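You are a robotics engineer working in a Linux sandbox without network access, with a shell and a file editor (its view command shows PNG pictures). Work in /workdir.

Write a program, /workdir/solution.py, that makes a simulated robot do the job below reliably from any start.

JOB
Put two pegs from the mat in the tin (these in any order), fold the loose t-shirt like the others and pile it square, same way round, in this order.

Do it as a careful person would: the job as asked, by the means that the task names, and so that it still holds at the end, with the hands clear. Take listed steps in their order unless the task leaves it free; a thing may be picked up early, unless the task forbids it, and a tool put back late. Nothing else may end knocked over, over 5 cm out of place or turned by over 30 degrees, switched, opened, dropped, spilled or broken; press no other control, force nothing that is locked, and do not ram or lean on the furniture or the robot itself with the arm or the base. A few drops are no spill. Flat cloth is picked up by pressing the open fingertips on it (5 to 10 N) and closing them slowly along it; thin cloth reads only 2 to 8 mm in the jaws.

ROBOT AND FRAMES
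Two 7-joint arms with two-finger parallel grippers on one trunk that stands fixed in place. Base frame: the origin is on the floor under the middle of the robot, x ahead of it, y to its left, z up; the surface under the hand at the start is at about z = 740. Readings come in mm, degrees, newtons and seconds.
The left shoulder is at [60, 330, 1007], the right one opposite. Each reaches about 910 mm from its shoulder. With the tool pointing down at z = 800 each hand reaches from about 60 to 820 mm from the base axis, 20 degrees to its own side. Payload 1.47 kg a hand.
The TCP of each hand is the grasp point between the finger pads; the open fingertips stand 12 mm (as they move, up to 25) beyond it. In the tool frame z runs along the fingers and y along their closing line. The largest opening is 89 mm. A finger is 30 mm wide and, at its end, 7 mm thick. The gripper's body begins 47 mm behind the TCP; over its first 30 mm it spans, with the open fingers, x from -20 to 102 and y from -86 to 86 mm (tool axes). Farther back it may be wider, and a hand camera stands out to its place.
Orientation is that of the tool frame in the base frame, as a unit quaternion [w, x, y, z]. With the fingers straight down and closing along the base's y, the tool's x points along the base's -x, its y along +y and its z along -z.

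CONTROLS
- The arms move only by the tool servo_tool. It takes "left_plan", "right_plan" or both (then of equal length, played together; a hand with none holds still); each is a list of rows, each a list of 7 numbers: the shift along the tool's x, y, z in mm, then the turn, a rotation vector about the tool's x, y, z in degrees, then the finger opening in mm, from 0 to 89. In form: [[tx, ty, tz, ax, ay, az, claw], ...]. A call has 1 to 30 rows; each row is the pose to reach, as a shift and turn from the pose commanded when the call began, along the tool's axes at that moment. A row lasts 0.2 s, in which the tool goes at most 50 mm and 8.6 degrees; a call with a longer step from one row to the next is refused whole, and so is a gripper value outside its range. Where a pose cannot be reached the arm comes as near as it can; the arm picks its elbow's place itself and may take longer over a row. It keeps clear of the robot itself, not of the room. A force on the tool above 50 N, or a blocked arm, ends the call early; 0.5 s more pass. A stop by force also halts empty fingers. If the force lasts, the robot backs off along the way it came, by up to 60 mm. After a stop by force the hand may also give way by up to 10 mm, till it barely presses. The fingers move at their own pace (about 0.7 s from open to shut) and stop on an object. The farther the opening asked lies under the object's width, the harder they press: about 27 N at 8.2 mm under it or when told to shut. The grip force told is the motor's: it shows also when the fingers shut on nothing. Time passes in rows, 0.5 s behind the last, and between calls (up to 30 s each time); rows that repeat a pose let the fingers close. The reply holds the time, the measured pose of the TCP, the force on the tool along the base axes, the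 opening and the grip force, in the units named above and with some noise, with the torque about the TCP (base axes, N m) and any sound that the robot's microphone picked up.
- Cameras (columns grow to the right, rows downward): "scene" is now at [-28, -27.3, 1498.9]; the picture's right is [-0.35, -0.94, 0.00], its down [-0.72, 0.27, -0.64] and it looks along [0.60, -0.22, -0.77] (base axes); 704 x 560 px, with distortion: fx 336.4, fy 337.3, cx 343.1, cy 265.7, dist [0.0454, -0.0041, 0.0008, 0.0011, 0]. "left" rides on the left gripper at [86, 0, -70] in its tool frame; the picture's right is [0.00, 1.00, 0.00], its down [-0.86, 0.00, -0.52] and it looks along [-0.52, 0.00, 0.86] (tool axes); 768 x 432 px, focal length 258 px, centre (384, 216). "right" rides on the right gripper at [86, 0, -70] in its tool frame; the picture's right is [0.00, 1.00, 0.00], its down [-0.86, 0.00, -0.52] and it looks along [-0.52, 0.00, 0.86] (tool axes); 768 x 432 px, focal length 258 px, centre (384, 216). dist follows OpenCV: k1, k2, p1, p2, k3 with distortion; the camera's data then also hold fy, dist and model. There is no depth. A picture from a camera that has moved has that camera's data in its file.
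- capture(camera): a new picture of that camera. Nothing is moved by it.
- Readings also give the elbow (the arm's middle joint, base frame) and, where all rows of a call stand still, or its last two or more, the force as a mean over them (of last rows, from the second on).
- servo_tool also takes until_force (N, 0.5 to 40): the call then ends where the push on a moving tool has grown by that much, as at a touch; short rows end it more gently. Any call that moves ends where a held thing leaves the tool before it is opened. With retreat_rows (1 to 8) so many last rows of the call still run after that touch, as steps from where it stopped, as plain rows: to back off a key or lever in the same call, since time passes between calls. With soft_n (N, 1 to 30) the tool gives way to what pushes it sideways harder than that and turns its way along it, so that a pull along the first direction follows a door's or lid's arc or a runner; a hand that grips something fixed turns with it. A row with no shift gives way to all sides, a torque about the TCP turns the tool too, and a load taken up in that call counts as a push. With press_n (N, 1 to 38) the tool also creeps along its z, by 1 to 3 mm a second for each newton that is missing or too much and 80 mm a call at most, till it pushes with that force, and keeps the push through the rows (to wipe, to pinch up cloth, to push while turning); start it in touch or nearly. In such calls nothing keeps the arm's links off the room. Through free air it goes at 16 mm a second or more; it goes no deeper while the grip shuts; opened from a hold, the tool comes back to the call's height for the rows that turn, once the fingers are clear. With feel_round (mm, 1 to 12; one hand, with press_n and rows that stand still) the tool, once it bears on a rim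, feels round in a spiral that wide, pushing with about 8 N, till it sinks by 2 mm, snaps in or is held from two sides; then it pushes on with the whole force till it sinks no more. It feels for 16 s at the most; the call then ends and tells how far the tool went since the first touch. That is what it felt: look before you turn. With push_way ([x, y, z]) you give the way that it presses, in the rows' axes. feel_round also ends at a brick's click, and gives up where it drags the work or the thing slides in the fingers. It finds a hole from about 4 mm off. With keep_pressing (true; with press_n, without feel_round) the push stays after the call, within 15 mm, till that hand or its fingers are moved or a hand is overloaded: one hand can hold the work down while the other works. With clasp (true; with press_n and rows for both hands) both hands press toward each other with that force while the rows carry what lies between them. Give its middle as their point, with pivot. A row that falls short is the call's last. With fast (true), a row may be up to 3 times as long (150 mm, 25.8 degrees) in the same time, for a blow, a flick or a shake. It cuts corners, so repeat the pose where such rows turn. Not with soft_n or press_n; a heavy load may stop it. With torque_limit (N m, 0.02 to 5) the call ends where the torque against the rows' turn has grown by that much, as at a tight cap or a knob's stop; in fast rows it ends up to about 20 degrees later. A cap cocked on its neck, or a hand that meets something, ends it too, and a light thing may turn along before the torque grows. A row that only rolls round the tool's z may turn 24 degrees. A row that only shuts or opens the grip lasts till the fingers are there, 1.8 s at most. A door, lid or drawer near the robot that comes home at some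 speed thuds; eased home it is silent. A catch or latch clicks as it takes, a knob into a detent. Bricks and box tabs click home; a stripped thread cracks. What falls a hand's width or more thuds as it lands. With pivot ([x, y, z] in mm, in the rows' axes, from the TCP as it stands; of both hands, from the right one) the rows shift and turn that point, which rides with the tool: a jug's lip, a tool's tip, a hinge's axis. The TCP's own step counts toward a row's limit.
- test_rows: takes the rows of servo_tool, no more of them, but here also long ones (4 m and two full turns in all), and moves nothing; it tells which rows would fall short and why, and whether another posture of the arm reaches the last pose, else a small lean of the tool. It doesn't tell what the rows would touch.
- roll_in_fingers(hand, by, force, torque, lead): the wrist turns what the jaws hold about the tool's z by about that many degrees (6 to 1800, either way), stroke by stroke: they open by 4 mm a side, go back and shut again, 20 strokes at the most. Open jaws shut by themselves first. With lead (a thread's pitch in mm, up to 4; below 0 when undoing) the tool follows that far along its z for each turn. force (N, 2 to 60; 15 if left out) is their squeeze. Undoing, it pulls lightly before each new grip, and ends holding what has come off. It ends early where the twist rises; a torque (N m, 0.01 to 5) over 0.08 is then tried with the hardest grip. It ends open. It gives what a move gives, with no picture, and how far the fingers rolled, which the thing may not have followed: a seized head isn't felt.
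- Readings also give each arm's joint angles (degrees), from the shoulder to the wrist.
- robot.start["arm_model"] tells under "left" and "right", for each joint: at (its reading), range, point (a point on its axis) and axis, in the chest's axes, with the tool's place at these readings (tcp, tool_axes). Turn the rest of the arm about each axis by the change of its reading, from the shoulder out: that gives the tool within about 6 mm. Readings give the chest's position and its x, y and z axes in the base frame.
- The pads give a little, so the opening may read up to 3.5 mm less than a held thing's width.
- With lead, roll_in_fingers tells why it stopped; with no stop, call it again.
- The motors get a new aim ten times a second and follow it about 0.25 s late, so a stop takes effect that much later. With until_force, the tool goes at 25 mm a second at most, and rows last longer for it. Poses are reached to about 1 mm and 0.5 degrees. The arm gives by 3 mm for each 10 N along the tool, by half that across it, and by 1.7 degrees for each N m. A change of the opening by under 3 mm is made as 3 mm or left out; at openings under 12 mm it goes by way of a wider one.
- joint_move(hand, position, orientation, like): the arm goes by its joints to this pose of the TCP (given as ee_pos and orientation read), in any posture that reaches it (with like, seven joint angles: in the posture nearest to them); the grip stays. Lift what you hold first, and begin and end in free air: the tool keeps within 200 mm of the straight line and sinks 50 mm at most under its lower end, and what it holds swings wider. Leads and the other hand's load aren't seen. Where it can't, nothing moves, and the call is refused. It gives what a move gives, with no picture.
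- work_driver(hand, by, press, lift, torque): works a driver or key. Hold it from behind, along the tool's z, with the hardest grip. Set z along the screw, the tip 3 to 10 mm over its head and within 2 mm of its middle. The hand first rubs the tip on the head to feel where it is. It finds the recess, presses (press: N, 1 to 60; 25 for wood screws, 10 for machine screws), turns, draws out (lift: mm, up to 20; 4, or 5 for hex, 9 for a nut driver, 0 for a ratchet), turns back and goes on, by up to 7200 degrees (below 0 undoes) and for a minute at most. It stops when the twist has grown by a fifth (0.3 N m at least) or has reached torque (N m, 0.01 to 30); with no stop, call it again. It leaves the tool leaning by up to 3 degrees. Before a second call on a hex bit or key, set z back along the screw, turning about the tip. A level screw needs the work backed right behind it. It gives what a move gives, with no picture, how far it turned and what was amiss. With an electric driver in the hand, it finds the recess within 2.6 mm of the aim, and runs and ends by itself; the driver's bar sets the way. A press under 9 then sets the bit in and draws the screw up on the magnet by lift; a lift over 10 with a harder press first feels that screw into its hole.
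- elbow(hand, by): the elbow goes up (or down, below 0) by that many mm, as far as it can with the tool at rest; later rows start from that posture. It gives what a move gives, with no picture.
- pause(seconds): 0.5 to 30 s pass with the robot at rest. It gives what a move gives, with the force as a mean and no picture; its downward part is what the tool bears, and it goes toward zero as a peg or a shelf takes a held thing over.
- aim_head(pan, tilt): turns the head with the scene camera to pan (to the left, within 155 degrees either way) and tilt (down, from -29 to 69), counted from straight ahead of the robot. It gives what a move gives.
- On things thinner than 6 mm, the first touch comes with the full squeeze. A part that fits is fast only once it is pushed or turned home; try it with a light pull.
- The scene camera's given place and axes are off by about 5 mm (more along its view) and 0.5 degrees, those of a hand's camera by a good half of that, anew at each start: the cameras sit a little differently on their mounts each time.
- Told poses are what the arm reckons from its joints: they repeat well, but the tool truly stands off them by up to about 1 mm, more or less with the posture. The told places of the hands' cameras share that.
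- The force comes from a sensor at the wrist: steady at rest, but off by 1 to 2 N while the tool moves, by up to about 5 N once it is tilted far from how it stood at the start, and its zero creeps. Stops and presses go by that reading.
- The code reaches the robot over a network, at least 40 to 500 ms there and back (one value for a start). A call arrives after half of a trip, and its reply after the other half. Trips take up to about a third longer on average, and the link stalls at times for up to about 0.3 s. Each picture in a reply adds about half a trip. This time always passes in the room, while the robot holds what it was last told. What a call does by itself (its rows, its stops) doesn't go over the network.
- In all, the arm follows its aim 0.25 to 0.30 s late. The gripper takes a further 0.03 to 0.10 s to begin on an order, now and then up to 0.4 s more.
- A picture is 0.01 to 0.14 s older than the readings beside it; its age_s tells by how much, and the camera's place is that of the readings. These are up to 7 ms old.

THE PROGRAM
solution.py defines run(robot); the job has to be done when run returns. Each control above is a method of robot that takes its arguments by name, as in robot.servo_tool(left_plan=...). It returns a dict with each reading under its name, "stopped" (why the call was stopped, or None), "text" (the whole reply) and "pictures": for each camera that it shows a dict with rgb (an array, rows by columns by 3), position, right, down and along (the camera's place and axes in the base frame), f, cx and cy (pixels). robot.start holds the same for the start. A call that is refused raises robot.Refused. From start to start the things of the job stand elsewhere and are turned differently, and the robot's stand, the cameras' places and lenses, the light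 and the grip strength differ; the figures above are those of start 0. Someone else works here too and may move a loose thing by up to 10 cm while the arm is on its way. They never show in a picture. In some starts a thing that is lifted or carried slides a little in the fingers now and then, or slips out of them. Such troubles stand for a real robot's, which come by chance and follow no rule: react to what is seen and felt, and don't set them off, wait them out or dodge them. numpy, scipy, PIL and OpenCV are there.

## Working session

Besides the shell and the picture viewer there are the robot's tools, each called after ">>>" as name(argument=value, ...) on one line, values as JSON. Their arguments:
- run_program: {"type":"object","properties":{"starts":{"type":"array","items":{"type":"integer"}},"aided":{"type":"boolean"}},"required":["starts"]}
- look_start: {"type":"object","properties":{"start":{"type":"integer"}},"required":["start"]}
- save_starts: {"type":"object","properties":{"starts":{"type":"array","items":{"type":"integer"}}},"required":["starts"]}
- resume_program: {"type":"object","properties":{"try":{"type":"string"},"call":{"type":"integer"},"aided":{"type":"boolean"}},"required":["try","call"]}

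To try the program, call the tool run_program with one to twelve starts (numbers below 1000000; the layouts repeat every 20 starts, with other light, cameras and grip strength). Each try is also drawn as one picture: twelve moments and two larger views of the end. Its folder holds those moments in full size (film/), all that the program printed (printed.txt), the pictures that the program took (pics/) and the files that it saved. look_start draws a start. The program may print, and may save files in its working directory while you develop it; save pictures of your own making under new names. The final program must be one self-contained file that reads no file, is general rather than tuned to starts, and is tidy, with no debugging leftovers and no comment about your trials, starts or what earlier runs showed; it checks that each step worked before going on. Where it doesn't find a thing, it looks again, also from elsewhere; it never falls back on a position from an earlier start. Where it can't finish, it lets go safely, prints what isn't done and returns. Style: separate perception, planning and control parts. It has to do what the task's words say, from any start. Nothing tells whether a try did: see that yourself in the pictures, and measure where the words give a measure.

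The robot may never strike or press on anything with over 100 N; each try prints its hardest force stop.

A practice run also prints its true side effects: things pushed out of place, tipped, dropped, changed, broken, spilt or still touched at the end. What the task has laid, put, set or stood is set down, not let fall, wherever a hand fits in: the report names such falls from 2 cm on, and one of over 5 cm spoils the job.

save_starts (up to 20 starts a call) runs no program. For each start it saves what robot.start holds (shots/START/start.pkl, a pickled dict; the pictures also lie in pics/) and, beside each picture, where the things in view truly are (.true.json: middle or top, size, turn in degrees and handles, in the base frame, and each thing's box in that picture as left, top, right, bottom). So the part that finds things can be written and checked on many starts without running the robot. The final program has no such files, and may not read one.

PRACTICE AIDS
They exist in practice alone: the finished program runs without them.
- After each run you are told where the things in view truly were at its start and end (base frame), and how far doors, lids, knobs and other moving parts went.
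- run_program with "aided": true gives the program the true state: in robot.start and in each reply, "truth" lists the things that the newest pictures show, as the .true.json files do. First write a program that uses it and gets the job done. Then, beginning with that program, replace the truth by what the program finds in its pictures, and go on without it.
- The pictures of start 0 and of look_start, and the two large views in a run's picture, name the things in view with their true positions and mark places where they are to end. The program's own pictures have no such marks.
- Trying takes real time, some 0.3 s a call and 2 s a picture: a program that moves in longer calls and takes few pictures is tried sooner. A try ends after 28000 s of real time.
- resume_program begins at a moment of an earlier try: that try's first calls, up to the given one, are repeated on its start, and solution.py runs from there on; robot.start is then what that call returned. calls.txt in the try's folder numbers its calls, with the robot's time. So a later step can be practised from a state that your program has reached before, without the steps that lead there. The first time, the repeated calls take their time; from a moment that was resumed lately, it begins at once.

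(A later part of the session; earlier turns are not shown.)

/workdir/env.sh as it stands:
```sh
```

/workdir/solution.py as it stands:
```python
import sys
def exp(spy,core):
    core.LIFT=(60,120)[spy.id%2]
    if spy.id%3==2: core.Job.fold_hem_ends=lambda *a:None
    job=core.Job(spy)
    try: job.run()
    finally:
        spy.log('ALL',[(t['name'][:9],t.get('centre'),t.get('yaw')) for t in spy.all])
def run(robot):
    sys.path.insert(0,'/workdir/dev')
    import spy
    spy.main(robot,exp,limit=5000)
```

View /workdir/start0/pics/000_scene.png

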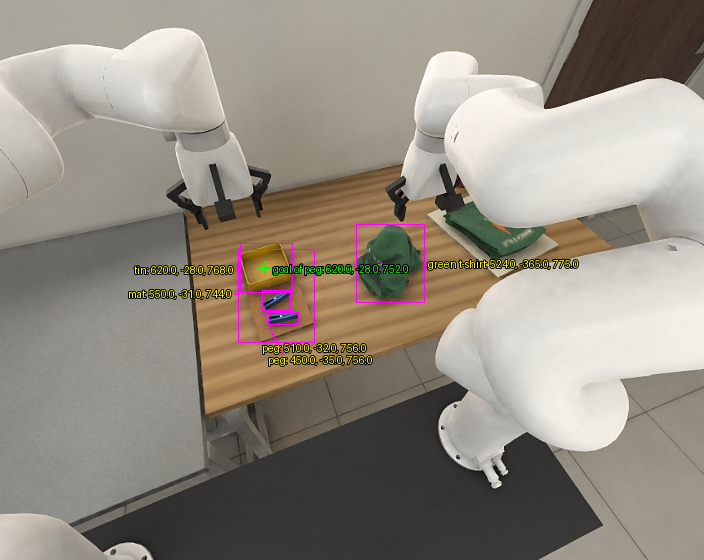

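```bash
cd /workdir; . ./env.sh; cat dev/strip.py tmp/z.py dev/geo.py dev/mont.py; ls runs/016_start23; nproc; free -g; cat runs/016_start23/r0*spread.json | head -c 2500
```

```text
"""python3 dev/strip.py run starts(comma) pattern cols w : top views of right-hand pictures"""
import sys,glob,re
from core import *
from geo import load
from mont import mont
def crop(p,z=744,box=None):
    if box is None:
        box=(80,390,170,490)
        if p['position'][1]<-600: c=to_cells(p['position'][:2]).astype(int);box=(max(c[1]-150,0),c[1]+110,c[0]-130,c[0]+130);z=800
    t=View(p,z).rgb
    if p.get('truth'):
        for c,l in zip(p['truth']['own_corners']+[p['truth']['neck']],['h','H','s','S','N']):
            u,v=to_cells(c[:2]).astype(int);cv2.circle(t,(int(u),int(v)),2,(255,0,255),-1);cv2.putText(t,l,(int(u)+3,int(v)-3),0,0.45,(255,255,255),1)
    return t[box[0]:box[1],box[2]:box[3]]
if __name__=='__main__':
    run,starts,pat,cols,w=sys.argv[1:6];cols=int(cols);it=[];pad=len(sys.argv)>6
    for s in starts.split(','):
        fs=sorted((f for f in glob.glob(f'/workdir/runs/{run}_start{s}/[lrs][0-9]*.png') if re.search(pat,f.split('/')[-1])),key=lambda f:f.split('/')[-1][1:])
        row=[]
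        for f in fs[:cols] if pad else fs:
            p=load(f);row.append((s+' '+f.split('/')[-1][:-4],crop(p) if 'dist' not in p else p['rgb'][40:385,130:620]))
        if pad: row+=[('',np.zeros((10,390,3),np.uint8))]*(cols-len(row))
        it+=row
    mont(it,cols=cols,w=int(w))
import sys,glob
from core import *
from geo import load
from mont import mont
from strip import crop
it=[]
for a in sys.argv[3:]:
    run,s,n=a.split(':')
    f=glob.glob(f'/workdir/runs/{run}_start{s}/[lrs]{int(n):03d}_*.png')[0];p=load(f)
    it.append((a,crop(p) if 'dist' not in p else p['rgb'][20:420,130:620]))
mont(it,cols=int(sys.argv[1]),w=int(sys.argv[2]))
import numpy as np, cv2, pickle, json
from PIL import Image
def cam_project(p,P):
    P=np.asarray(P,float)
    d=P-np.asarray(p['position'])
    x=d@np.asarray(p['right']);y=d@np.asarray(p['down']);z=d@np.asarray(p['along'])
    z=np.where(z<1,np.nan,z)
    x=x/z;y=y/z
    if 'dist' in p:
        k1,k2,p1,p2,k3=p['dist'];r2=x*x+y*y
        k=1+k1*r2+k2*r2*r2+k3*r2**3
        x,y=x*k+2*p1*x*y+p2*(r2+2*x*x),y*k+p1*(r2+2*y*y)+2*p2*x*y
        x=np.where(r2>4,np.nan,x)
    return np.stack([x*p['f']+p['cx'],y*p.get('fy',p['f'])+p['cy']],-1)
def top(p,z=740,xr=(150,1000),yr=(-1100,900),res=1.5):
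    xs=np.arange(xr[1],xr[0],-res);ys=np.arange(yr[1],yr[0],-res)
    X,Y=np.meshgrid(xs,ys,indexing='ij')
    uv=np.nan_to_num(cam_project(p,np.stack([X,Y,np.full_like(X,z)],-1)),nan=-10).astype(np.float32)
    return cv2.remap(np.ascontiguousarray(p['rgb']),uv[...,0],uv[...,1],cv2.INTER_LINEAR)
def grid(im,xr=(150,1000),yr=(-1100,900),res=1.5,step=100):
    im=im.copy()
    for x in range(int(np.ceil(xr[0]/step)*step),int(xr[1]),step):
        r=int((xr[1]-x)/res);cv2.line(im,(0,r),(12,r),(255,255,0),1);cv2.putText(im,str(x),(14,r+4),0,0.4,(255,255,0),1)
        for y in range(int(np.ceil(yr[0]/step)*step),int(yr[1]),step):
            c=int((yr[1]-y)/res);cv2.circle(im,(c,r),1,(255,255,0),-1)
    for y in range(int(np.ceil(yr[0]/step)*step),int(yr[1]),step):
        c=int((yr[1]-y)/res);cv2.putText(im,str(y),(c-15,12),0,0.4,(255,255,0),1)
    return im
def load(fn):
    p=json.load(open(fn.replace('.png','.json')));p['rgb']=np.array(Image.open(fn).convert('RGB'));return p
import sys,cv2,numpy as np
from PIL import Image
def mont(items,out='/workdir/pics/t.jpg',cols=4,w=480):
    ims=[]
    for it in items:
        lab,im=it if isinstance(it,tuple) else (it.replace('/workdir/','').replace('runs/','').replace('pics/',''),it)
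        if isinstance(im,str): im=np.array(Image.open(im).convert('RGB'))
        im=cv2.resize(im,(w,int(im.shape[0]*w/im.shape[1])),interpolation=cv2.INTER_AREA if im.shape[1]>w else cv2.INTER_CUBIC)
        cv2.putText(im,lab,(3,12),0,0.42,(0,0,0),3);cv2.putText(im,lab,(3,12),0,0.42,(255,255,0),1);ims.append(im)
    rows=[]
    for i in range(0,len(ims),cols):
        r=ims[i:i+cols];h=max(a.shape[0] for a in r);R=np.zeros((h,w*cols,3),np.uint8)
        for j,a in enumerate(r): R[:a.shape[0],j*w:(j+1)*w]=a
        rows.append(R)
    Image.fromarray(np.vstack(rows)).save(out,quality=88)
if __name__=='__main__':
    mont(sys.argv[3:],cols=int(sys.argv[1]),w=int(sys.argv[2]))
calls.txt
film
film.png
l001_put_pegs.json
l001_put_pegs.png
l002_take_peg.json
l002_take_peg.png
l003_lay_peg.json
l003_lay_peg.png
l004_put_pegs.json
l004_put_pegs.png
l005_take_peg.json
l005_take_peg.png
l006_lay_peg.json
l006_lay_peg.png
l007_put_pegs.json
l007_put_pegs.png
l013_take_lowest_corner.json
l013_take_lowest_corner.png
log.txt
pics
printed.txt
r008_find_pile.json
r008_find_pile.png
r009_find_pile.json
r009_find_pile.png
r010_spread.json
r010_spread.png
r017_spread.json
r017_spread.png
r021_spread.json
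r021_spread.png
r024_spread.json
r024_spread.png
r025_fold_sides.json
r025_fold_sides.png
r027_fold_sides.json
r027_fold_sides.png
r029_fold_sides.json
r029_fold_sides.png
r031_fold_sides.json
r031_fold_sides.png
r033_fold_sides.json
r033_fold_sides.png
r036_look_at_pack.json
r036_look_at_pack.png
r037_look_at_pack.json
r037_look_at_pack.png
r038_look_at_board.json
r038_look_at_board.png
s011_take_lowest_corner.json
s011_take_lowest_corner.png
s012_take_lowest_corner.json
s012_take_lowest_corner.png
s014_lay_stretched.json
s014_lay_stretched.png
s015_lay_stretched.json
s015_lay_stretched.png
s016_lay_stretched.json
s016_lay_stretched.png
s018_lay_stretched.json
s018_lay_stretched.png
s019_lay_stretched.json
s019_lay_stretched.png
s020_lay_stretched.json
s020_lay_stretched.png
s022_lay_by_hem.json
s022_lay_by_hem.png
s023_lay_by_hem.json
s023_lay_by_hem.png
s026_fold_over.json
s026_fold_over.png
s028_fold_over.json
s028_fold_over.png
s030_fold_over.json
s030_fold_over.png
s032_fold_over.json
s032_fold_over.png
s034_fold_in_half.json
s034_fold_in_half.png
s035_fold_in_half.json
s035_fold_in_half.png
solution.py
2
               total        used        free      shared  buff/cache   available
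Mem:               3           0           3           0           0           3
Swap:              0           0           0
{"position": [418.4, -399.1, 1303.9], "right": [-0.0008, -1.0, 0.0012], "down": [-1.0, 0.0008, 0.0037], "along": [-0.0037, -0.0012, -1.0], "f": 258.5, "cx": 384.0, "cy": 216.0, "age_s": 0.11, "truth": {"name": "green t-shirt", "centre": [524.0, -365.0, 775.0], "corners": [[416.0, -297.0, 744.0], [496.0, -465.0, 746.0], [622.0, -430.0, 750.0], [562.0, -280.0, 750.0]], "top_z": 867.0, "own_corners": [[444.0, -360.0, 742.0], [519.0, -342.0, 741.0], [541.0, -463.0, 741.0], [463.0, -292.0, 743.0]], "lies_open": 0.17, "neck": [615.0, -418.0, 741.0]}, "all": [{"name": "peg", "centre": [611.0, -11.0, 760.0], "size": [74.0, 18.0, 16.0], "yaw": -98.0, "tilt": 0, "foot_top_z": [752.0, 768.0]}, {"name": "tin", "top": [592.0, -11.0, 752.0], "size": [110.0, 110.0], "yaw": -97.0}, {"name": "peg", "centre": [573.0, -6.0, 760.0], "size": [74.0, 18.0, 16.0], "yaw": -97.0, "tilt": 0, "foot_top_z": [752.0, 768.0]}, {"name": "green t-shirt", "centre": [524.0, -365.0, 775.0], "corners": [[416.0, -297.0, 744.0], [496.0, -465.0, 746.0], [622.0, -430.0, 750.0], [562.0, -280.0, 750.0]], "top_z": 867.0, "own_corners": [[444.0, -360.0, 742.0], [519.0, -342.0, 741.0], [541.0, -463.0, 741.0], [463.0, -292.0, 743.0]], "lies_open": 0.17, "neck": [615.0, -418.0, 741.0]}, {"name": "mat", "centre": [523.0, -2.0, 744.0], "size": [140.0, 280.0, 8.0], "yaw": -97.0, "tilt": 0, "foot_top_z": [740.0, 748.0]}, {"name": "tin", "centre": [592.0, -11.0, 768.0], "size": [120.0, 120.0, 40.0], "yaw": -97.0, "tilt": 0, "foot_top_z": [748.0, 788.0]}], "call": 34}{"position": [419.3, -400.5, 1303.7], "right": [-0.0061, -1.0, -0.0018], "down": [-1.0, 0.0061, 0.0069], "along": [-0.0069, 0.0018, -1.0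], "f": 258.5, "cx": 384.0, "cy": 216.0, "age_s": 0.105, "truth": {"name": "green t-shirt", "centre": [411.0, -359.0, 747.0], "corners": [[305.0, -618.0, 742.0], [528.0, -541.0, 742.0], [627.0, -210.0, 747.0], [307.0, -78.0, 761.0]], "top_z": 771.0, "own_corners": [[315.0, -83.0, 759.0], [368.0, -281.0, 742.0], [312.0, -602.0, 749.0], [620.0, -217.0, 747.0]], "lies_open": 0.65, "neck": [551.0, -486.0, 742.0]}, "all": [{"name": "peg", "centre": [611.0, -11.0, 760.0], "size": [74.0, 18.0, 16.0], "yaw": -98.0, "tilt": 0, "foot_top_z": [752.0, 768.0]}, {"name": "tin", "top": [592.0, -11.0, 752.0], "size": [110.0, 110.0], "yaw": -97.0}, {"name": "peg", "centre": [573.0, -6.0, 760.0], "size": [74.0, 18.0, 16.0], "yaw": -97.0, "tilt": 0, "foot_top_z": [752.0, 768.0]}, {"name": "green t-shirt", "centre": [411.0, -359.0, 7
```

```bash
cd /workdir; . ./env.sh; ls runs/008_start8 | grep -v json | tr '\n' ' '; python3 dev/strip.py 008 8,9,10,11,12,13 '^r.*(spread|look_at_shirt|fold)' 7 270 pad; cp pics/t.jpg pics/t1.jpg;  python3 dev/strip.py 008 14,15,16,17,18,19 '^r.*(spread|look_at_shirt|fold)' 7 270 pad
```

```text
calls.txt film film.png l001_put_pegs.png l002_take_peg.png l003_lay_peg.png l004_put_pegs.png l005_take_peg.png l006_lay_peg.png l007_put_pegs.png l013_take_lowest_corner.png log.txt pics printed.txt r008_find_pile.png r009_find_pile.png r010_spread.png r017_spread.png r020_spread.png r022_fold_sides.png r024_fold_sides.png r026_fold_sides.png r028_carry.png r034_carry.png s011_take_lowest_corner.png s012_take_lowest_corner.png s014_lay_stretched.png s015_lay_stretched.png s016_lay_stretched.png s018_lay_by_hem.png s019_lay_by_hem.png s021_fold_in.png s023_fold_in.png s025_fold_in.png s027_fold_in_half.png s029_carry.png s030_carry.png s031_carry.png s032_carry.png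 s033_carry.png solution.py 
```

View /workdir/pics/t1.jpg

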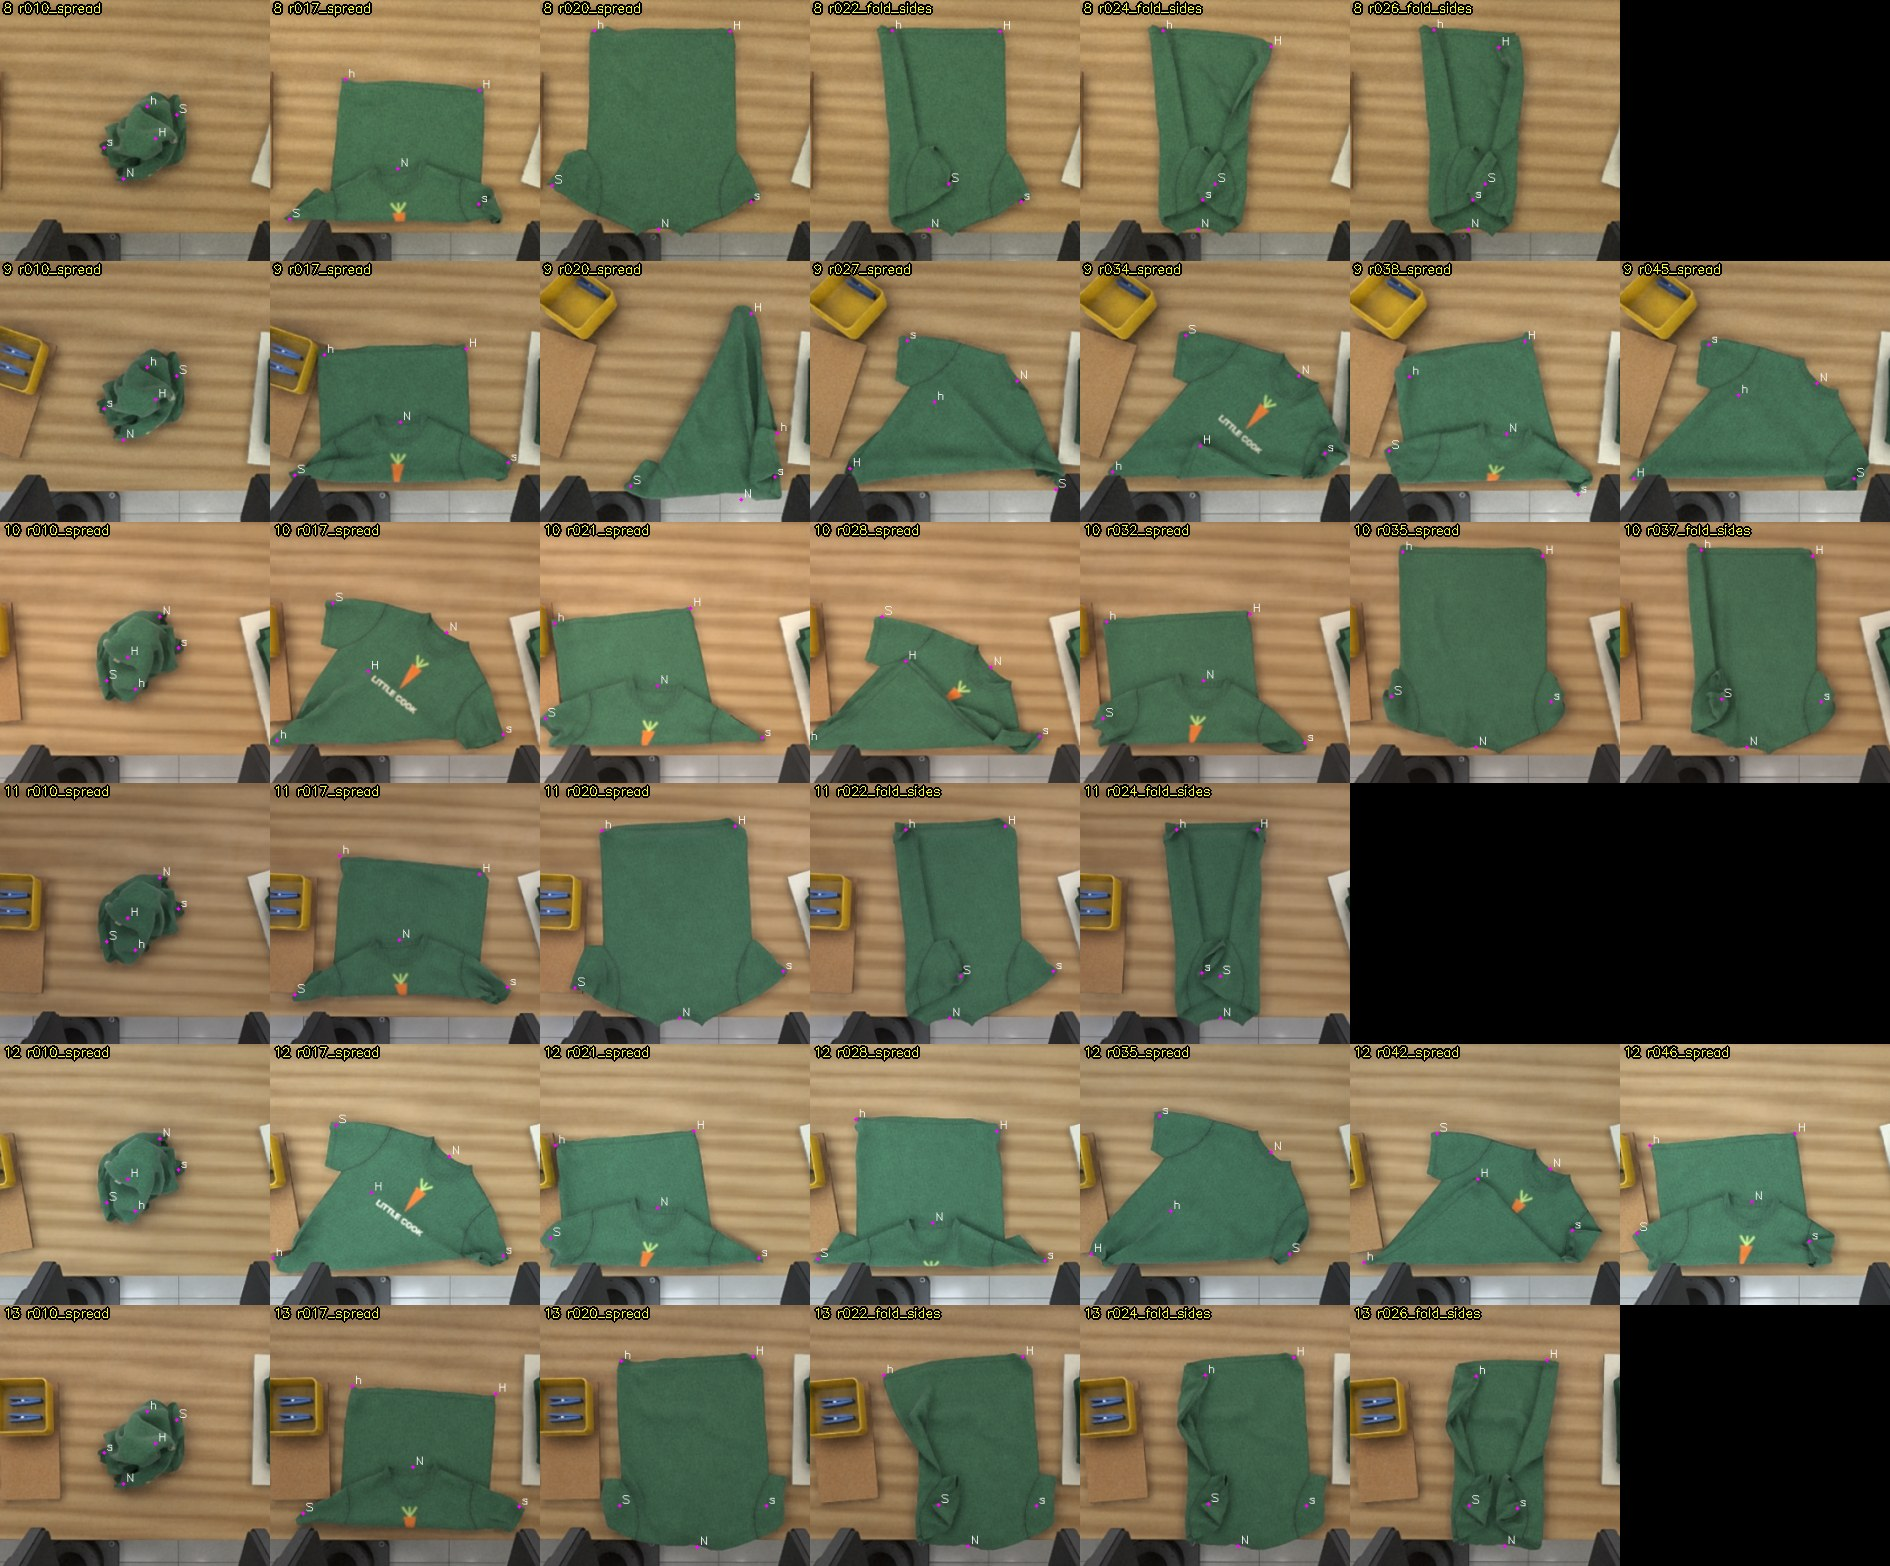

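View /workdir/pics/t.jpg

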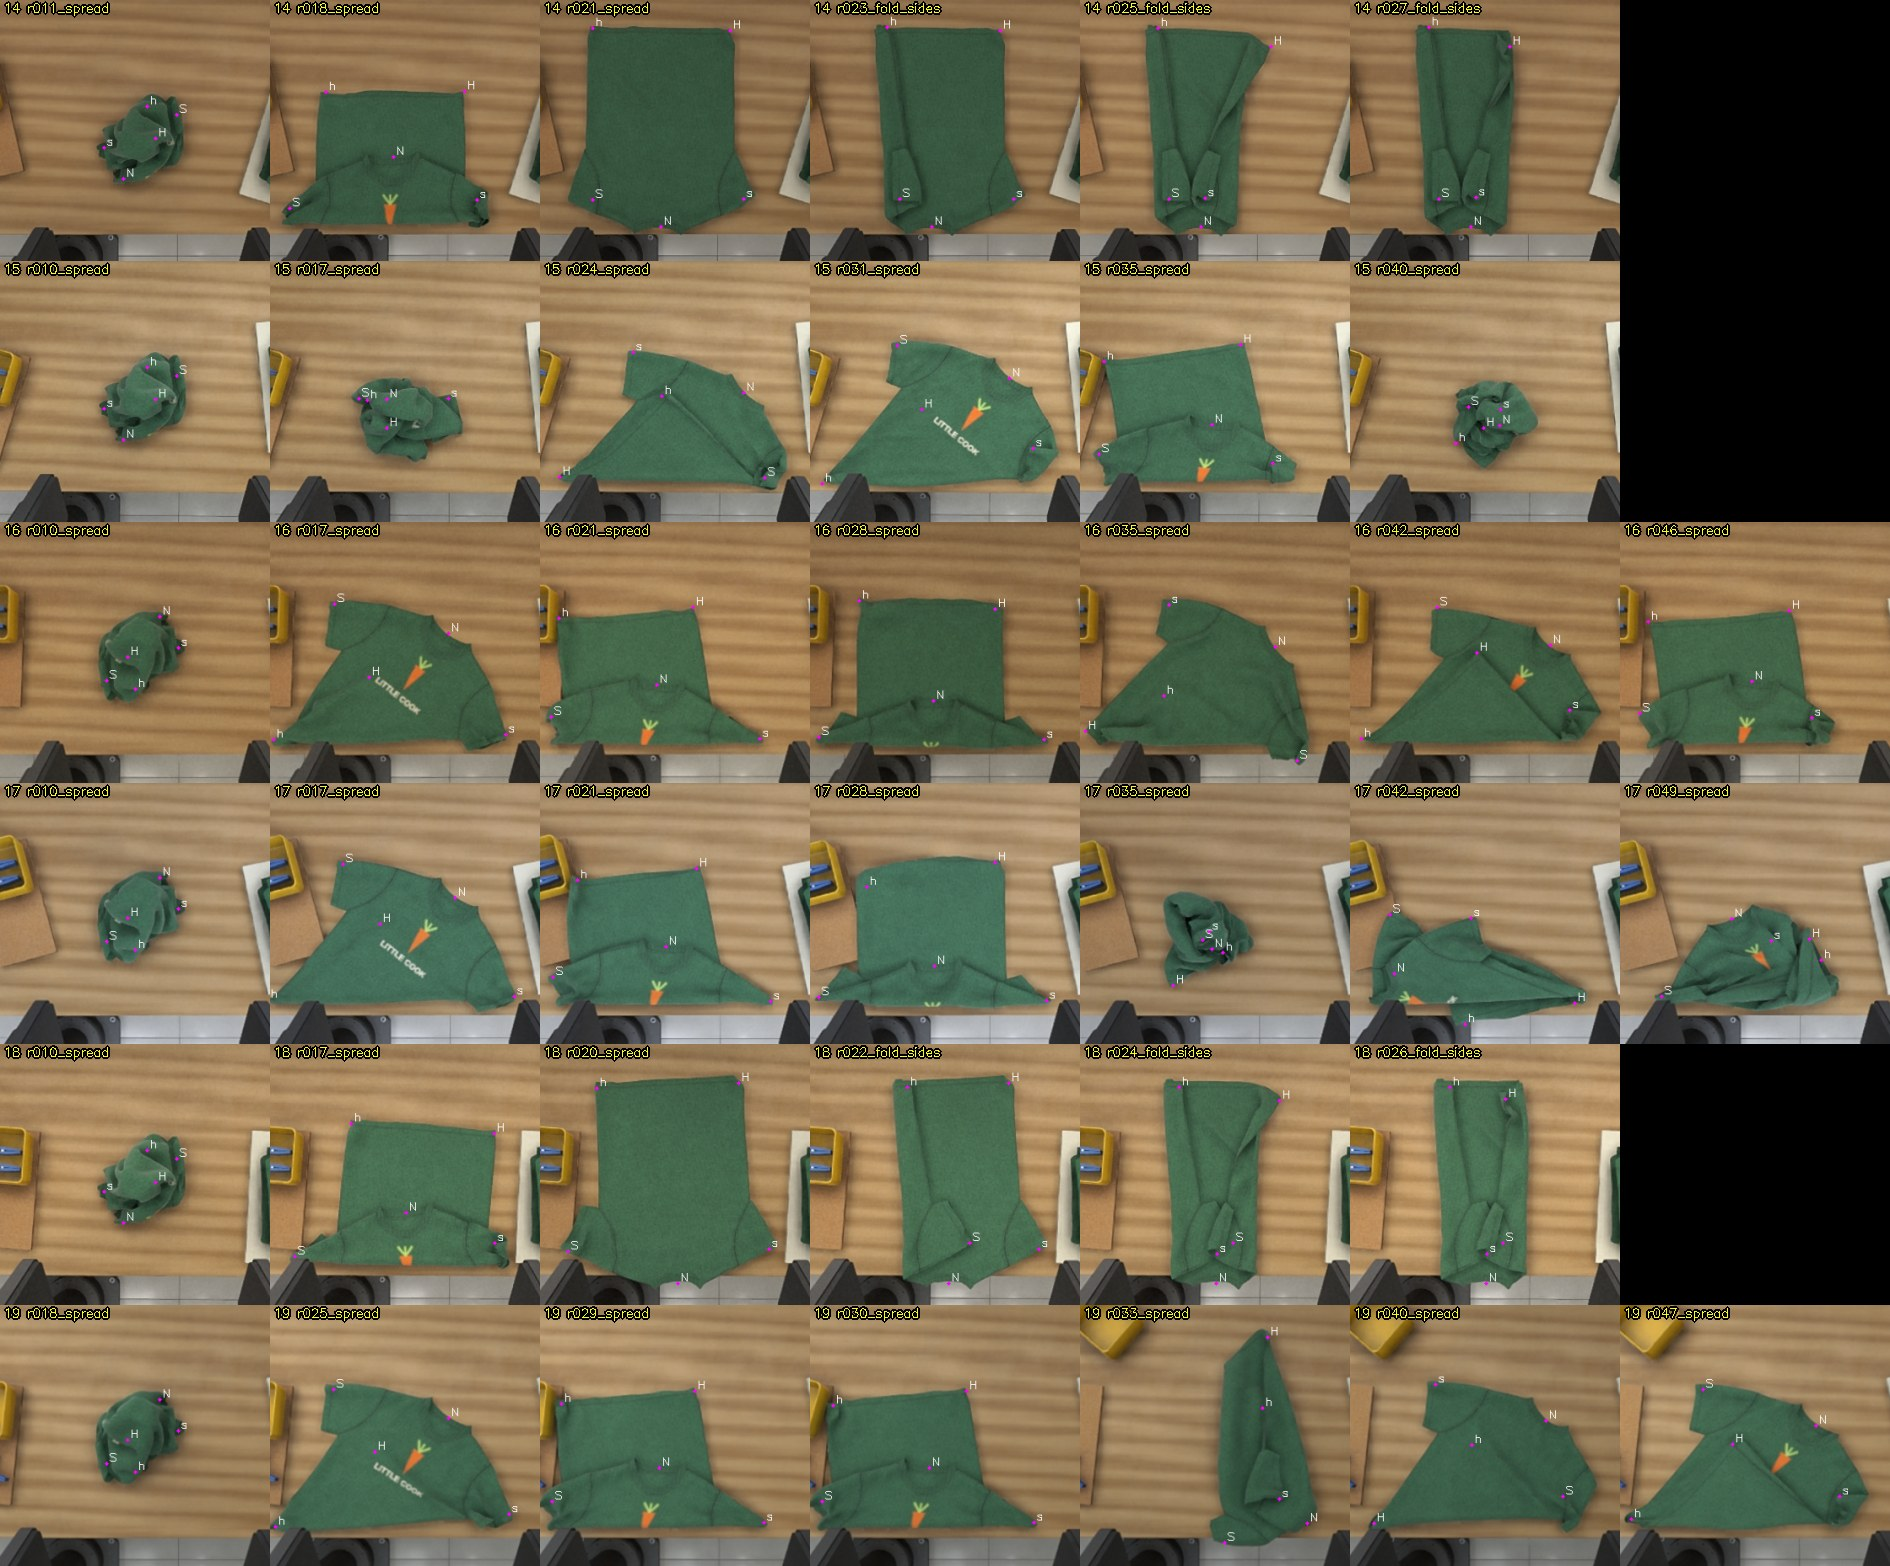

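```bash
cd /workdir; . ./env.sh; python3 dev/strip.py 016 21,22,24,25,26,27,28,29,30,31 '^r.*(spread|fold_s)' 8 235 pad; cp pics/t.jpg pics/t1.jpg; python3 tmp/z.py 5 380 016:23:24 016:23:25 016:23:27 016:23:29 016:23:31 016:23:33 016:23:34 016:23:35 016:23:36 016:23:37; grep -n "sharp_tips" -A22 tmp/parts_v3/2_perception.py | head -60; grep -n "sharp_tips" -B12 -A25 tmp/parts_v3/5_job.py
```

```text
189:def sharp_tips(mask):
190-    """Corners that stick out of the cloth's outline, sharpest first."""
191-    edge = outline(mask)
192-    fill = sum(sample(cv2.filter2D(mask.astype(np.float32), -1, disc(r) / disc(r).sum()), edge) for r in (20, 40))
193-    tips = []
194-    for point in edge[np.argsort(fill)]:
195-        if all(length(point - tip) > 50 for tip in tips):
196-            tips.append(point)
197-            if len(tips) == 6:
198-                break
199-    return [tip_at(mask, tip) for tip in tips]
200-
201-
202-def farthest_tip(mask, origin):
203-    edge = outline(mask)
204-    return tip_at(mask, edge[np.argmax(np.linalg.norm(edge - origin, axis=1))])
205-
206-
207-def both_halves(points):
208-    points = np.asarray(points, float)
209-    return np.vstack([points * [-1, 1], points])
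210-
211-
148-                grips = sleeve_grips(view, mask) or {"right": self.first_grip(mask)}
149-                self.arms.pinch(grips, anchored=False)
150-                if "left" not in grips:
151-                    self.take_lowest_corner()
152-                self.lay_stretched()
153-            except Mishap as mishap:
154-                print("Spreading the shirt again:", mishap)
155-                by_hem = False
156-                self.put_cloth_down()
157-        return None
158-
159-    def first_grip(self, mask):
160:        return tip_grip(sharp_tips(mask)[0], 14, 30)
161-
162-    def take_lowest_corner(self):
163-        """Lets the shirt hang from the right hand, lays its lowest corner on the table and takes that with the left."""
164-        arms = self.arms
165-        arms.move({"right": dict(tips=arms.fingertips("right") + (0, 0, 140))},
166-                  {"right": dict(tcp=(420, -250, 1312), yaw=jaw_yaw("right", (420, -250), 0, arms.yaw("right")))})
167-        arms.move({"right": dict(tcp=(440, -250, 1280)), "rows": 2},
168-                  {"right": dict(tcp=(470, -540, 1005)), "left": dict(tcp=(430, -160, 960), yaw=-60, lean=25 * way(-60), claw=89)})
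169-        found = [blob & (GRID[..., 1] > -470) for blob in cloth_blobs(View(arms.picture("left"), TABLE_Z + 4), self.pile)]
170-        if not found or not found[0].any():
171-            raise Mishap("the hanging end did not come to lie on the table")
172-        arms.pinch({"left": tip_grip(farthest_tip(found[0], arms.position("right")[:2]), 17, 34)}, anchored=False)
173-
174-    def lay_stretched(self):
175-        """Lifts the shirt with both hands, draws it taut between them and lays it toward the robot."""
176-        arms = self.arms
177-        span = min(arms.span(), 420.0)
178-        line = lay_line(self.tin, self.pile, 260)
179-        arms.move({hand: dict(tips=at(arms.fingertips(hand), max(arms.fingertips(hand)[2], 920))) for hand in HANDS},
180-                  abreast(480, line, 1130, span))
181-        arms.move(abreast(480, line, 1130, 580, 16), until_force=2)
182-        span = arms.span() - 15
183-        line = lay_line(self.tin, self.pile, span / 2)
184-        arms.move(abreast(480, line, 1130, span), abreast(660, line, 1110, span, 6), abreast(630, line, 1000, span, 3),
185-                  abreast(395, line, 790, span), abreast(330, line, 758, span, 2))
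```

View /workdir/pics/t1.jpg

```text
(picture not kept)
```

View /workdir/pics/t.jpg

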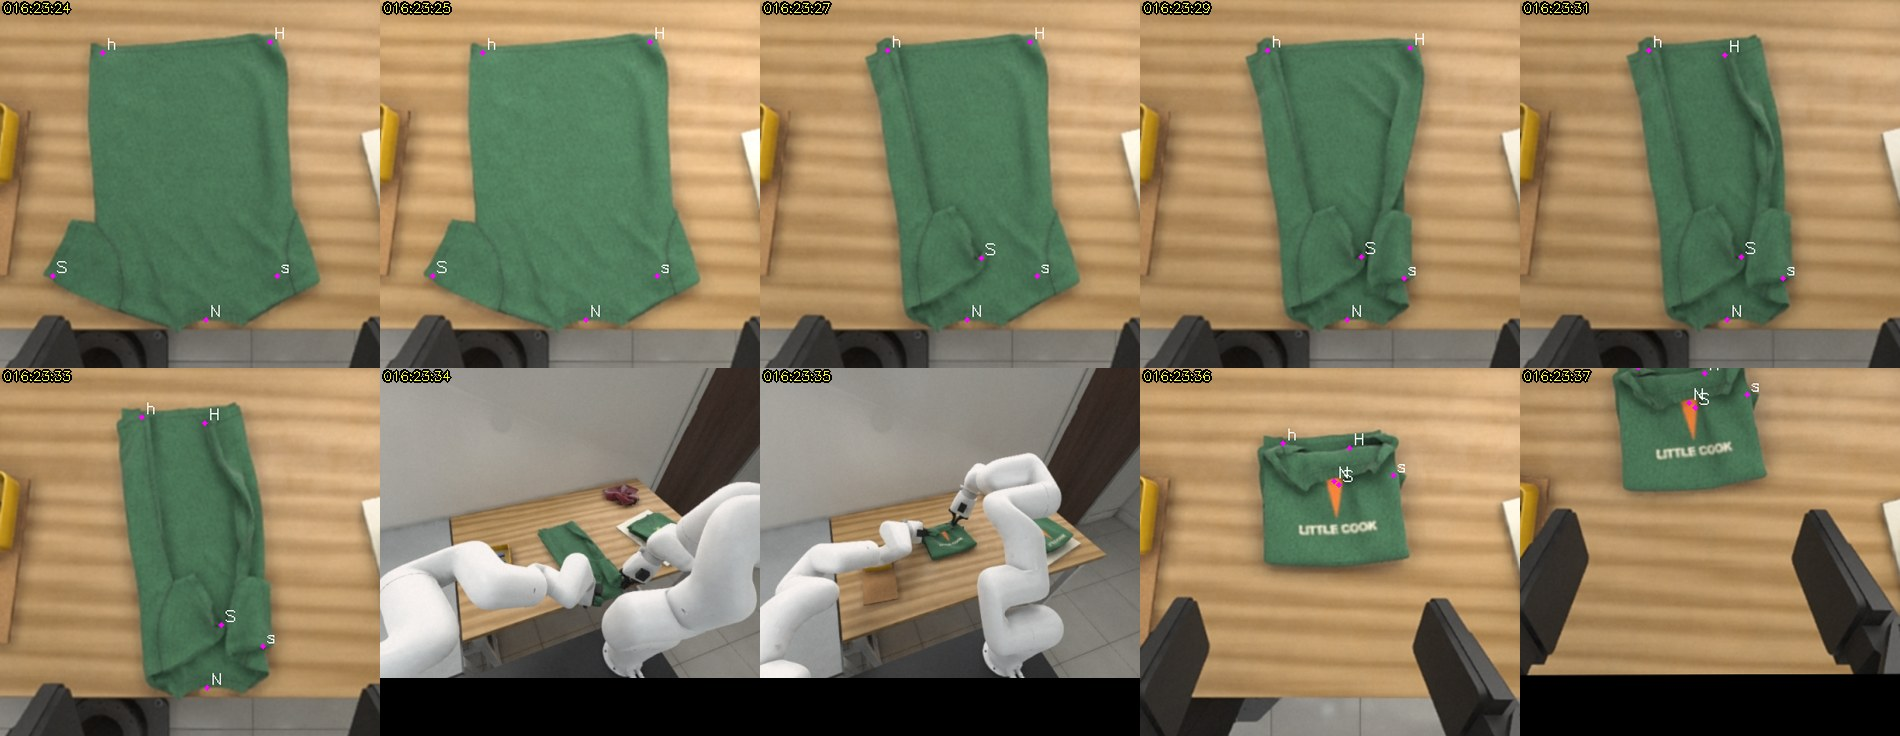

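```bash
cd /workdir; . ./env.sh; ls runs/009_start8 runs/010_start11 | grep png | tr '\n' ' '; cat runs/009_start8/solution.py; grep -n "fold_in_half" runs/016_start23/log.txt | cut -c1-330; grep -n "half\|exp" runs/009_start8/log.txt | cut -c1-300 | tail -20
```

```text
film.png r001_find_pile.png r002_find_pile.png r003_spread.png r005_fold_sides.png r007_fold_sides.png r010_fold_in_half.png r011_.png s004_fold_side.png s006_fold_side.png s008_fold_in_half.png s009_fold_in_half.png film.png r001_find_pile.png r002_find_pile.png r003_spread.png r005_fold_sides.png r007_fold_sides.png r010_fold_in_half.png r011_.png s004_fold_side.png s006_fold_side.png s008_fold_in_half.png s009_fold_in_half.png import sys
def exp(spy,core):
    import numpy as np
    core.DRIFT={8:30,11:20,14:40}.get(spy.id,28)
    job=core.Job(spy)
    job.find_pile()
    flat=job.spread()
    frame,mask=job.fold_in_half(*job.fold_sides(*flat))
    job.look_from("right",core.from_above(core.GRID[mask].mean(0),330))
def run(robot):
    sys.path.insert(0,'/workdir/dev')
    import spy
    spy.main(robot,exp,limit=3200)
142:[3291|263.8|c117] fold_in_half 6 l [270,-312,780] gap 4.5 F [0.3,-0.9,-0.6] q [68,42,3,95,11,24,112]; r [279,-476,783] gap 3.2 F [0.5,-0.3,-0.1] q [-13,-8,-30,159,16,43,-17]; 
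143:[3457|268.7|c119] fold_in_half 15 l [660,-262,782] gap 4.5 F [0.7,-2.2,-1.2] q [33,74,23,56,21,4,61]; r [680,-433,792] gap 3.2 F [-0.3,-0.6,0.3] q [-7,47,-12,78,32,65,7]; 
144:[3564|272.2|c121] fold_in_half.let_go 3 l [641,-228,837] gap 22.5 F [0.7,-2.4,-1.8] q [26,59,28,77,24,-1,58]; r [680,-449,862] gap 22.5 F [0.5,-0.7,-0.3] q [-9,43,-13,74,29,73,9]; 
31:[254|146.1|c23] fold_in_half.pinch 6 fast l [334,-218,844] gap 26.0 F [0.3,0.6,0.1] q [56,32,1,95,25,51,87]; r [342,-459,845] gap 25.6 F [-0.1,-0.2,0.2] q [-18,-4,-10,142,6,62,13]; 
32:[265|147.4|c24] fold_in_half.pinch 3 l [336,-217,775] gap 26.0 F [0.2,0.4,0.1] q [56,39,2,97,27,43,83]; r [341,-460,776] gap 25.6 F [-0.7,-0.3,0.9] q [-18,6,-10,144,9,49,10]; 
33:[305|149.5|c25] fold_in_half.pinch 7 press_n l [345,-227,772] gap 4.4 F [-1.5,1.9,7.2] q [56,42,2,93,26,44,84]; 
34:[351|151.7|c26] fold_in_half.pinch 7 press_n r [351,-451,773] gap 2.8 F [-1.2,-0.8,6.4] q [-17,7,-9,144,10,49,10]; 
36:[381|153.4|c27] fold_in_half 5 l [289,-220,781] gap 3.6 F [0.8,0.7,-0.2] q [67,30,0,115,25,18,89]; r [294,-456,784] gap 2.8 F [-0.3,-0.5,0.3] q [-24,-7,-14,159,21,42,-10]; 
37:[421|157.6|c29] fold_in_half 15 l [686,-213,784] gap 3.2 F [0.6,0.3,0.1] q [35,69,9,55,32,19,54]; r [701,-456,789] gap 2.8 F [-0.8,-0.7,0.6] q [-15,53,-3,67,23,68,17]; 
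38:[440|160.2|c31] fold_in_half.let_go 3 l [671,-184,844] gap 22.4 F [0.5,0.0,-0.3] q [32,55,11,72,34,17,51]; r [701,-473,860] gap 21.6 F [-0.3,-0.6,0.2] q [-17,50,-4,61,22,77,19]; 
39:[445|163.3|c32] fold_in_half.look_at_shirt 8 fast l [400,90,1002] gap 88.8 F [0.0,0.6,-0.2] q [29,-11,6,123,1,68,-11]; r [380,-401,1200] gap 88.8 F [-1.0,-0.4,0.5] q [-14,-49,-2,129,7,70,-17]; 
40:[447|163.3|c33]   pic r010_fold_in_half [[682, -180, 744], [681, -499, 741], [674, -531, 752], [662, -251, 760], [761, -321, 742]] 0.36 777.0
```

```bash
cd /workdir; . ./env.sh; python3 dev/strip.py 009 8 '^r' 7 270 pad; cp pics/t.jpg pics/t1.jpg; python3 dev/strip.py 010 11 '^r' 7 270 pad; python3 - <<'E'
from PIL import Image
import numpy as np
a=[np.array(Image.open(f'/workdir/pics/{n}.jpg')) for n in('t1','t')]
Image.fromarray(np.vstack(a)).save('/workdir/pics/t.jpg')
E
cat sim/cloth.py | head -80
```

```text
"""my own rough cloth model for rehearsing (mm at the interface)"""
import numpy as np, mujoco, cv2, time, pickle, warnings
warnings.simplefilter("ignore");mujoco.set_mju_user_warning(lambda t:None)
from scipy.spatial.transform import Rotation as Rot
def mesh(nu=12,nv=16):
    P=[];idx={}
    top=lambda u:np.interp(abs(u),[0,20,40,57,148,175],[17,15,9,0,43,60])
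    for i in range(nu+1):
        u=-175+350*i/nu
        for j in range(nv+1):
            v=460*j/nv
            w=max(0,1-j/7)
            idx[i,j]=len(P);P.append((u,v+top(u)*w+(2.75*min(j,7)/7*(1-max(j-7,0)/9))))
    T=[];Q=set()
    D=[]
    def quad(a,b,c,d,flip): D.extend([(a,c),(b,d)]);Q.update(tuple(sorted(e)) for e in((a,b),(b,c),(c,d),(d,a)));T.extend([(a,b,c),(a,c,d)] if flip else [(a,b,d),(b,c,d)])
    for i in range(nu):
        for j in range(nv): quad(idx[i,j],idx[i+1,j],idx[i+1,j+1],idx[i,j+1],(i+j)%2)
    for s in(1,-1):
        col=[idx[nu if s>0 else 0,j] for j in range(0,8,1)]
        root=np.array([P[k] for k in col]);end=np.linspace((s*270,127),(s*216,214),8)
        prev=col
        for k in(1,2,3):
            new=[]
            for q in root+(end-root)*k/3: new.append(len(P));P.append(tuple(q))
            for j in range(7):
                a,b,c,d=(prev[j],new[j],new[j+1],prev[j+1]) if s>0 else (new[j],prev[j],prev[j+1],new[j+1])
                quad(a,b,c,d,(j+k)%2)
            prev=new
    return np.array(P),np.array(T),np.array(sorted(Q)),np.array(D)
class Sim:
    def __init__(s,X=None,pile=None,young=2e4,mu=0.6,mus=0.6,r=1.8,dt=0.002,mass=0.13,shear=0.025,nu=14,nv=16,comp=0.004,give=None):
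        s.uv,s.T,Q,D=mesh(nu,nv);n=s.n=len(s.uv);s.pile=pile
        s.rest=np.c_[s.uv[:,1]+295,s.uv[:,0]-330,np.full(n,r)]
        b=''.join(f'<body name="v{i}" pos="{p[0]/1e3} {p[1]/1e3} {p[2]/1e3}"><inertial pos="0 0 0" mass="{mass/n}" diaginertia="1e-7 1e-7 1e-7"/>'+''.join(f'<joint type="slide" axis="{a}" damping="{2*mass/n}"/>' for a in('1 0 0','0 1 0','0 0 1'))+f'<geom type="sphere" size="{r/1e3}" mass="0" contype="0" conaffinity="2" friction="{mu}" solref="0.005 1"/></body>' for i,p in enumerate(s.rest))
        def flex(name,tris,extra):
            ids=sorted(set(tris.ravel()));m={a:k for k,a in enumerate(ids)}
            return f'<flex name="{name}" dim="{tris.shape[1]-1}" radius="{r/1e3}" body="{" ".join(f"v{i}" for i in ids)}" vertex="{"0 0 0 "*len(ids)}" element="{" ".join(str(m[a]) for a in tris.ravel())}">{extra}</flex>'
        f=flex('c',s.T,f'<contact contype="0" conaffinity="0" selfcollide="none" internal="false"/><elasticity young="{young}" poisson="0" thickness="0.002" elastic2d="bend"/>')
        for nm,E in(('q',Q),('d',D)): f+=flex(nm,E,'<contact contype="0" conaffinity="0" selfcollide="none" internal="false"/>')
        c=s.uv[s.T].mean(1);key=np.digitize(c[:,0],[-175,-87,0,87,175])*10+np.digitize(c[:,1],[115,230,345])
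        for k in sorted(set(key)): f+=flex(f'p{k}',s.T[key==k],f'<contact contype="1" conaffinity="1" selfcollide="auto" internal="false" friction="{mus}" solref="0.005 1" condim="3"/>')
        g=f'<geom type="box" size="0.35 0.6 0.05" pos="0.63 -0.42 -0.05" contype="2" conaffinity="0" friction="{mu}" solref="0.005 1"/>'
        if pile:
            x,y,a=pile;g+=f'<body pos="{x/1e3} {y/1e3} 0" euler="0 0 {a}"><geom type="box" size="0.155 0.125 0.024" pos="0 0 -0.016" friction="{mu}" solref="0.005 1"/><geom type="box" size="0.122 0.1075 0.0445" pos="0 0 0.0045" friction="{mu}" solref="0.005 1"/></body>'
        eq=f'<flex flex="q" solref="{comp} 1"/><flex flex="d" solref="{shear} 1"/>'+''.join(f'<connect name="g{i}" site1="m{i}" site2="s{i}" active="false" solref="0.005 1"/>' for i in range(n))
        for i in range(n): b=b.replace(f'<body name="v{i}" ',f'<body name="v{i}"  ',1)
        b=''.join(x+f'<site name="s{i}"/></body>' for i,x in enumerate(b.split('</body>')[:-1]))
        mo=''.join(f'<body mocap="true"><site name="m{i}"/></body>' for i in range(n))
        L=lambda e:np.linalg.norm(s.rest[e[0]]-s.rest[e[1]])/1e3
        ten=''.join(f'<spatial limited="true" range="0 {L(e)*k}" solreflimit="0.005 1"><site site="s{e[0]}"/><site site="s{e[1]}"/></spatial>' for E,k in((Q,1.003),(D,give)) if give for e in E)
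        s.m=mujoco.MjModel.from_xml_string(f'<mujoco><option timestep="{dt}" solver="CG" iterations="30" ls_iterations="8" tolerance="1e-7" jacobian="sparse" cone="elliptic" integrator="Euler"/><size memory="300M"/><worldbody>{g}{b}{mo}</worldbody><deformable>{f}</deformable><tendon>{ten}</tendon><equality>{eq}</equality></mujoco>')
        s.d=mujoco.MjData(s.m);s.dt=dt;s.hands={};s.shots=[]
        if X is not None: s.X=X
    @property
    def X(s): return s.rest+s.d.qpos.reshape(-1,3)*1e3
    @X.setter
    def X(s,X): s.d.qpos[:]=((X-s.rest)/1e3).ravel();s.d.qvel[:]=0
    def wait(s,t):
        for _ in range(int(t/s.dt)): mujoco.mj_step(s.m,s.d)
    def grab(s,h,p,closing=0,opening=28,width=30):
        X=s.X;c=np.array([np.cos(np.radians(closing)),np.sin(np.radians(closing))]);a=np.array([-c[1],c[0]]);d=X[:,:2]-p[:2]
        ids=np.where((abs(d@c)<opening/2+3)&(abs(d@a)<width/2+3))[0]
        if not len(ids): ids=[np.argmin(np.linalg.norm(d,axis=1))]
        tip=np.array([p[0],p[1],X[ids,2].min()]);off=X[ids]-tip
        s.hands[h]=dict(ids=np.array(ids),tip=tip,off=off,R=Rot.identity())
        s.d.mocap_pos[ids]=X[ids]/1e3;s.d.eq_active[2+np.array(ids)]=1;return len(ids)
    def drop(s,*hs):
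        for h in hs or list(s.hands): s.d.eq_active[2+s.hands.pop(h)['ids']]=0
        s.wait(0.5)
    def go(s,t=None,speed=200,rot=None,**goals):
        a={h:s.hands[h]['tip'].copy() for h in goals};b={h:np.array(goals[h],float) for h in goals}
        t=t or max(np.linalg.norm(b[h]-a[h]) for h in goals)/speed;n=max(int(t/s.dt),1)
        r0={h:s.hands[h]['R'] for h in goals};rv=np.radians(rot) if rot is not None else np.zeros(3)
        for k in range(1,n+1):
            for h in goals:
                H=s.hands[h];H['tip']=a[h]+(b[h]-a[h])*k/n
                if rot is not None and(k%5==0 or k==n): H['R']=Rot.from_rotvec(rv*k/n)*r0[h]
                s.d.mocap_pos[H['ids']]=(H['tip']+H['off']@H['R'].as_matrix().T)/1e3
            mujoco.mj_step(s.m,s.d)
```

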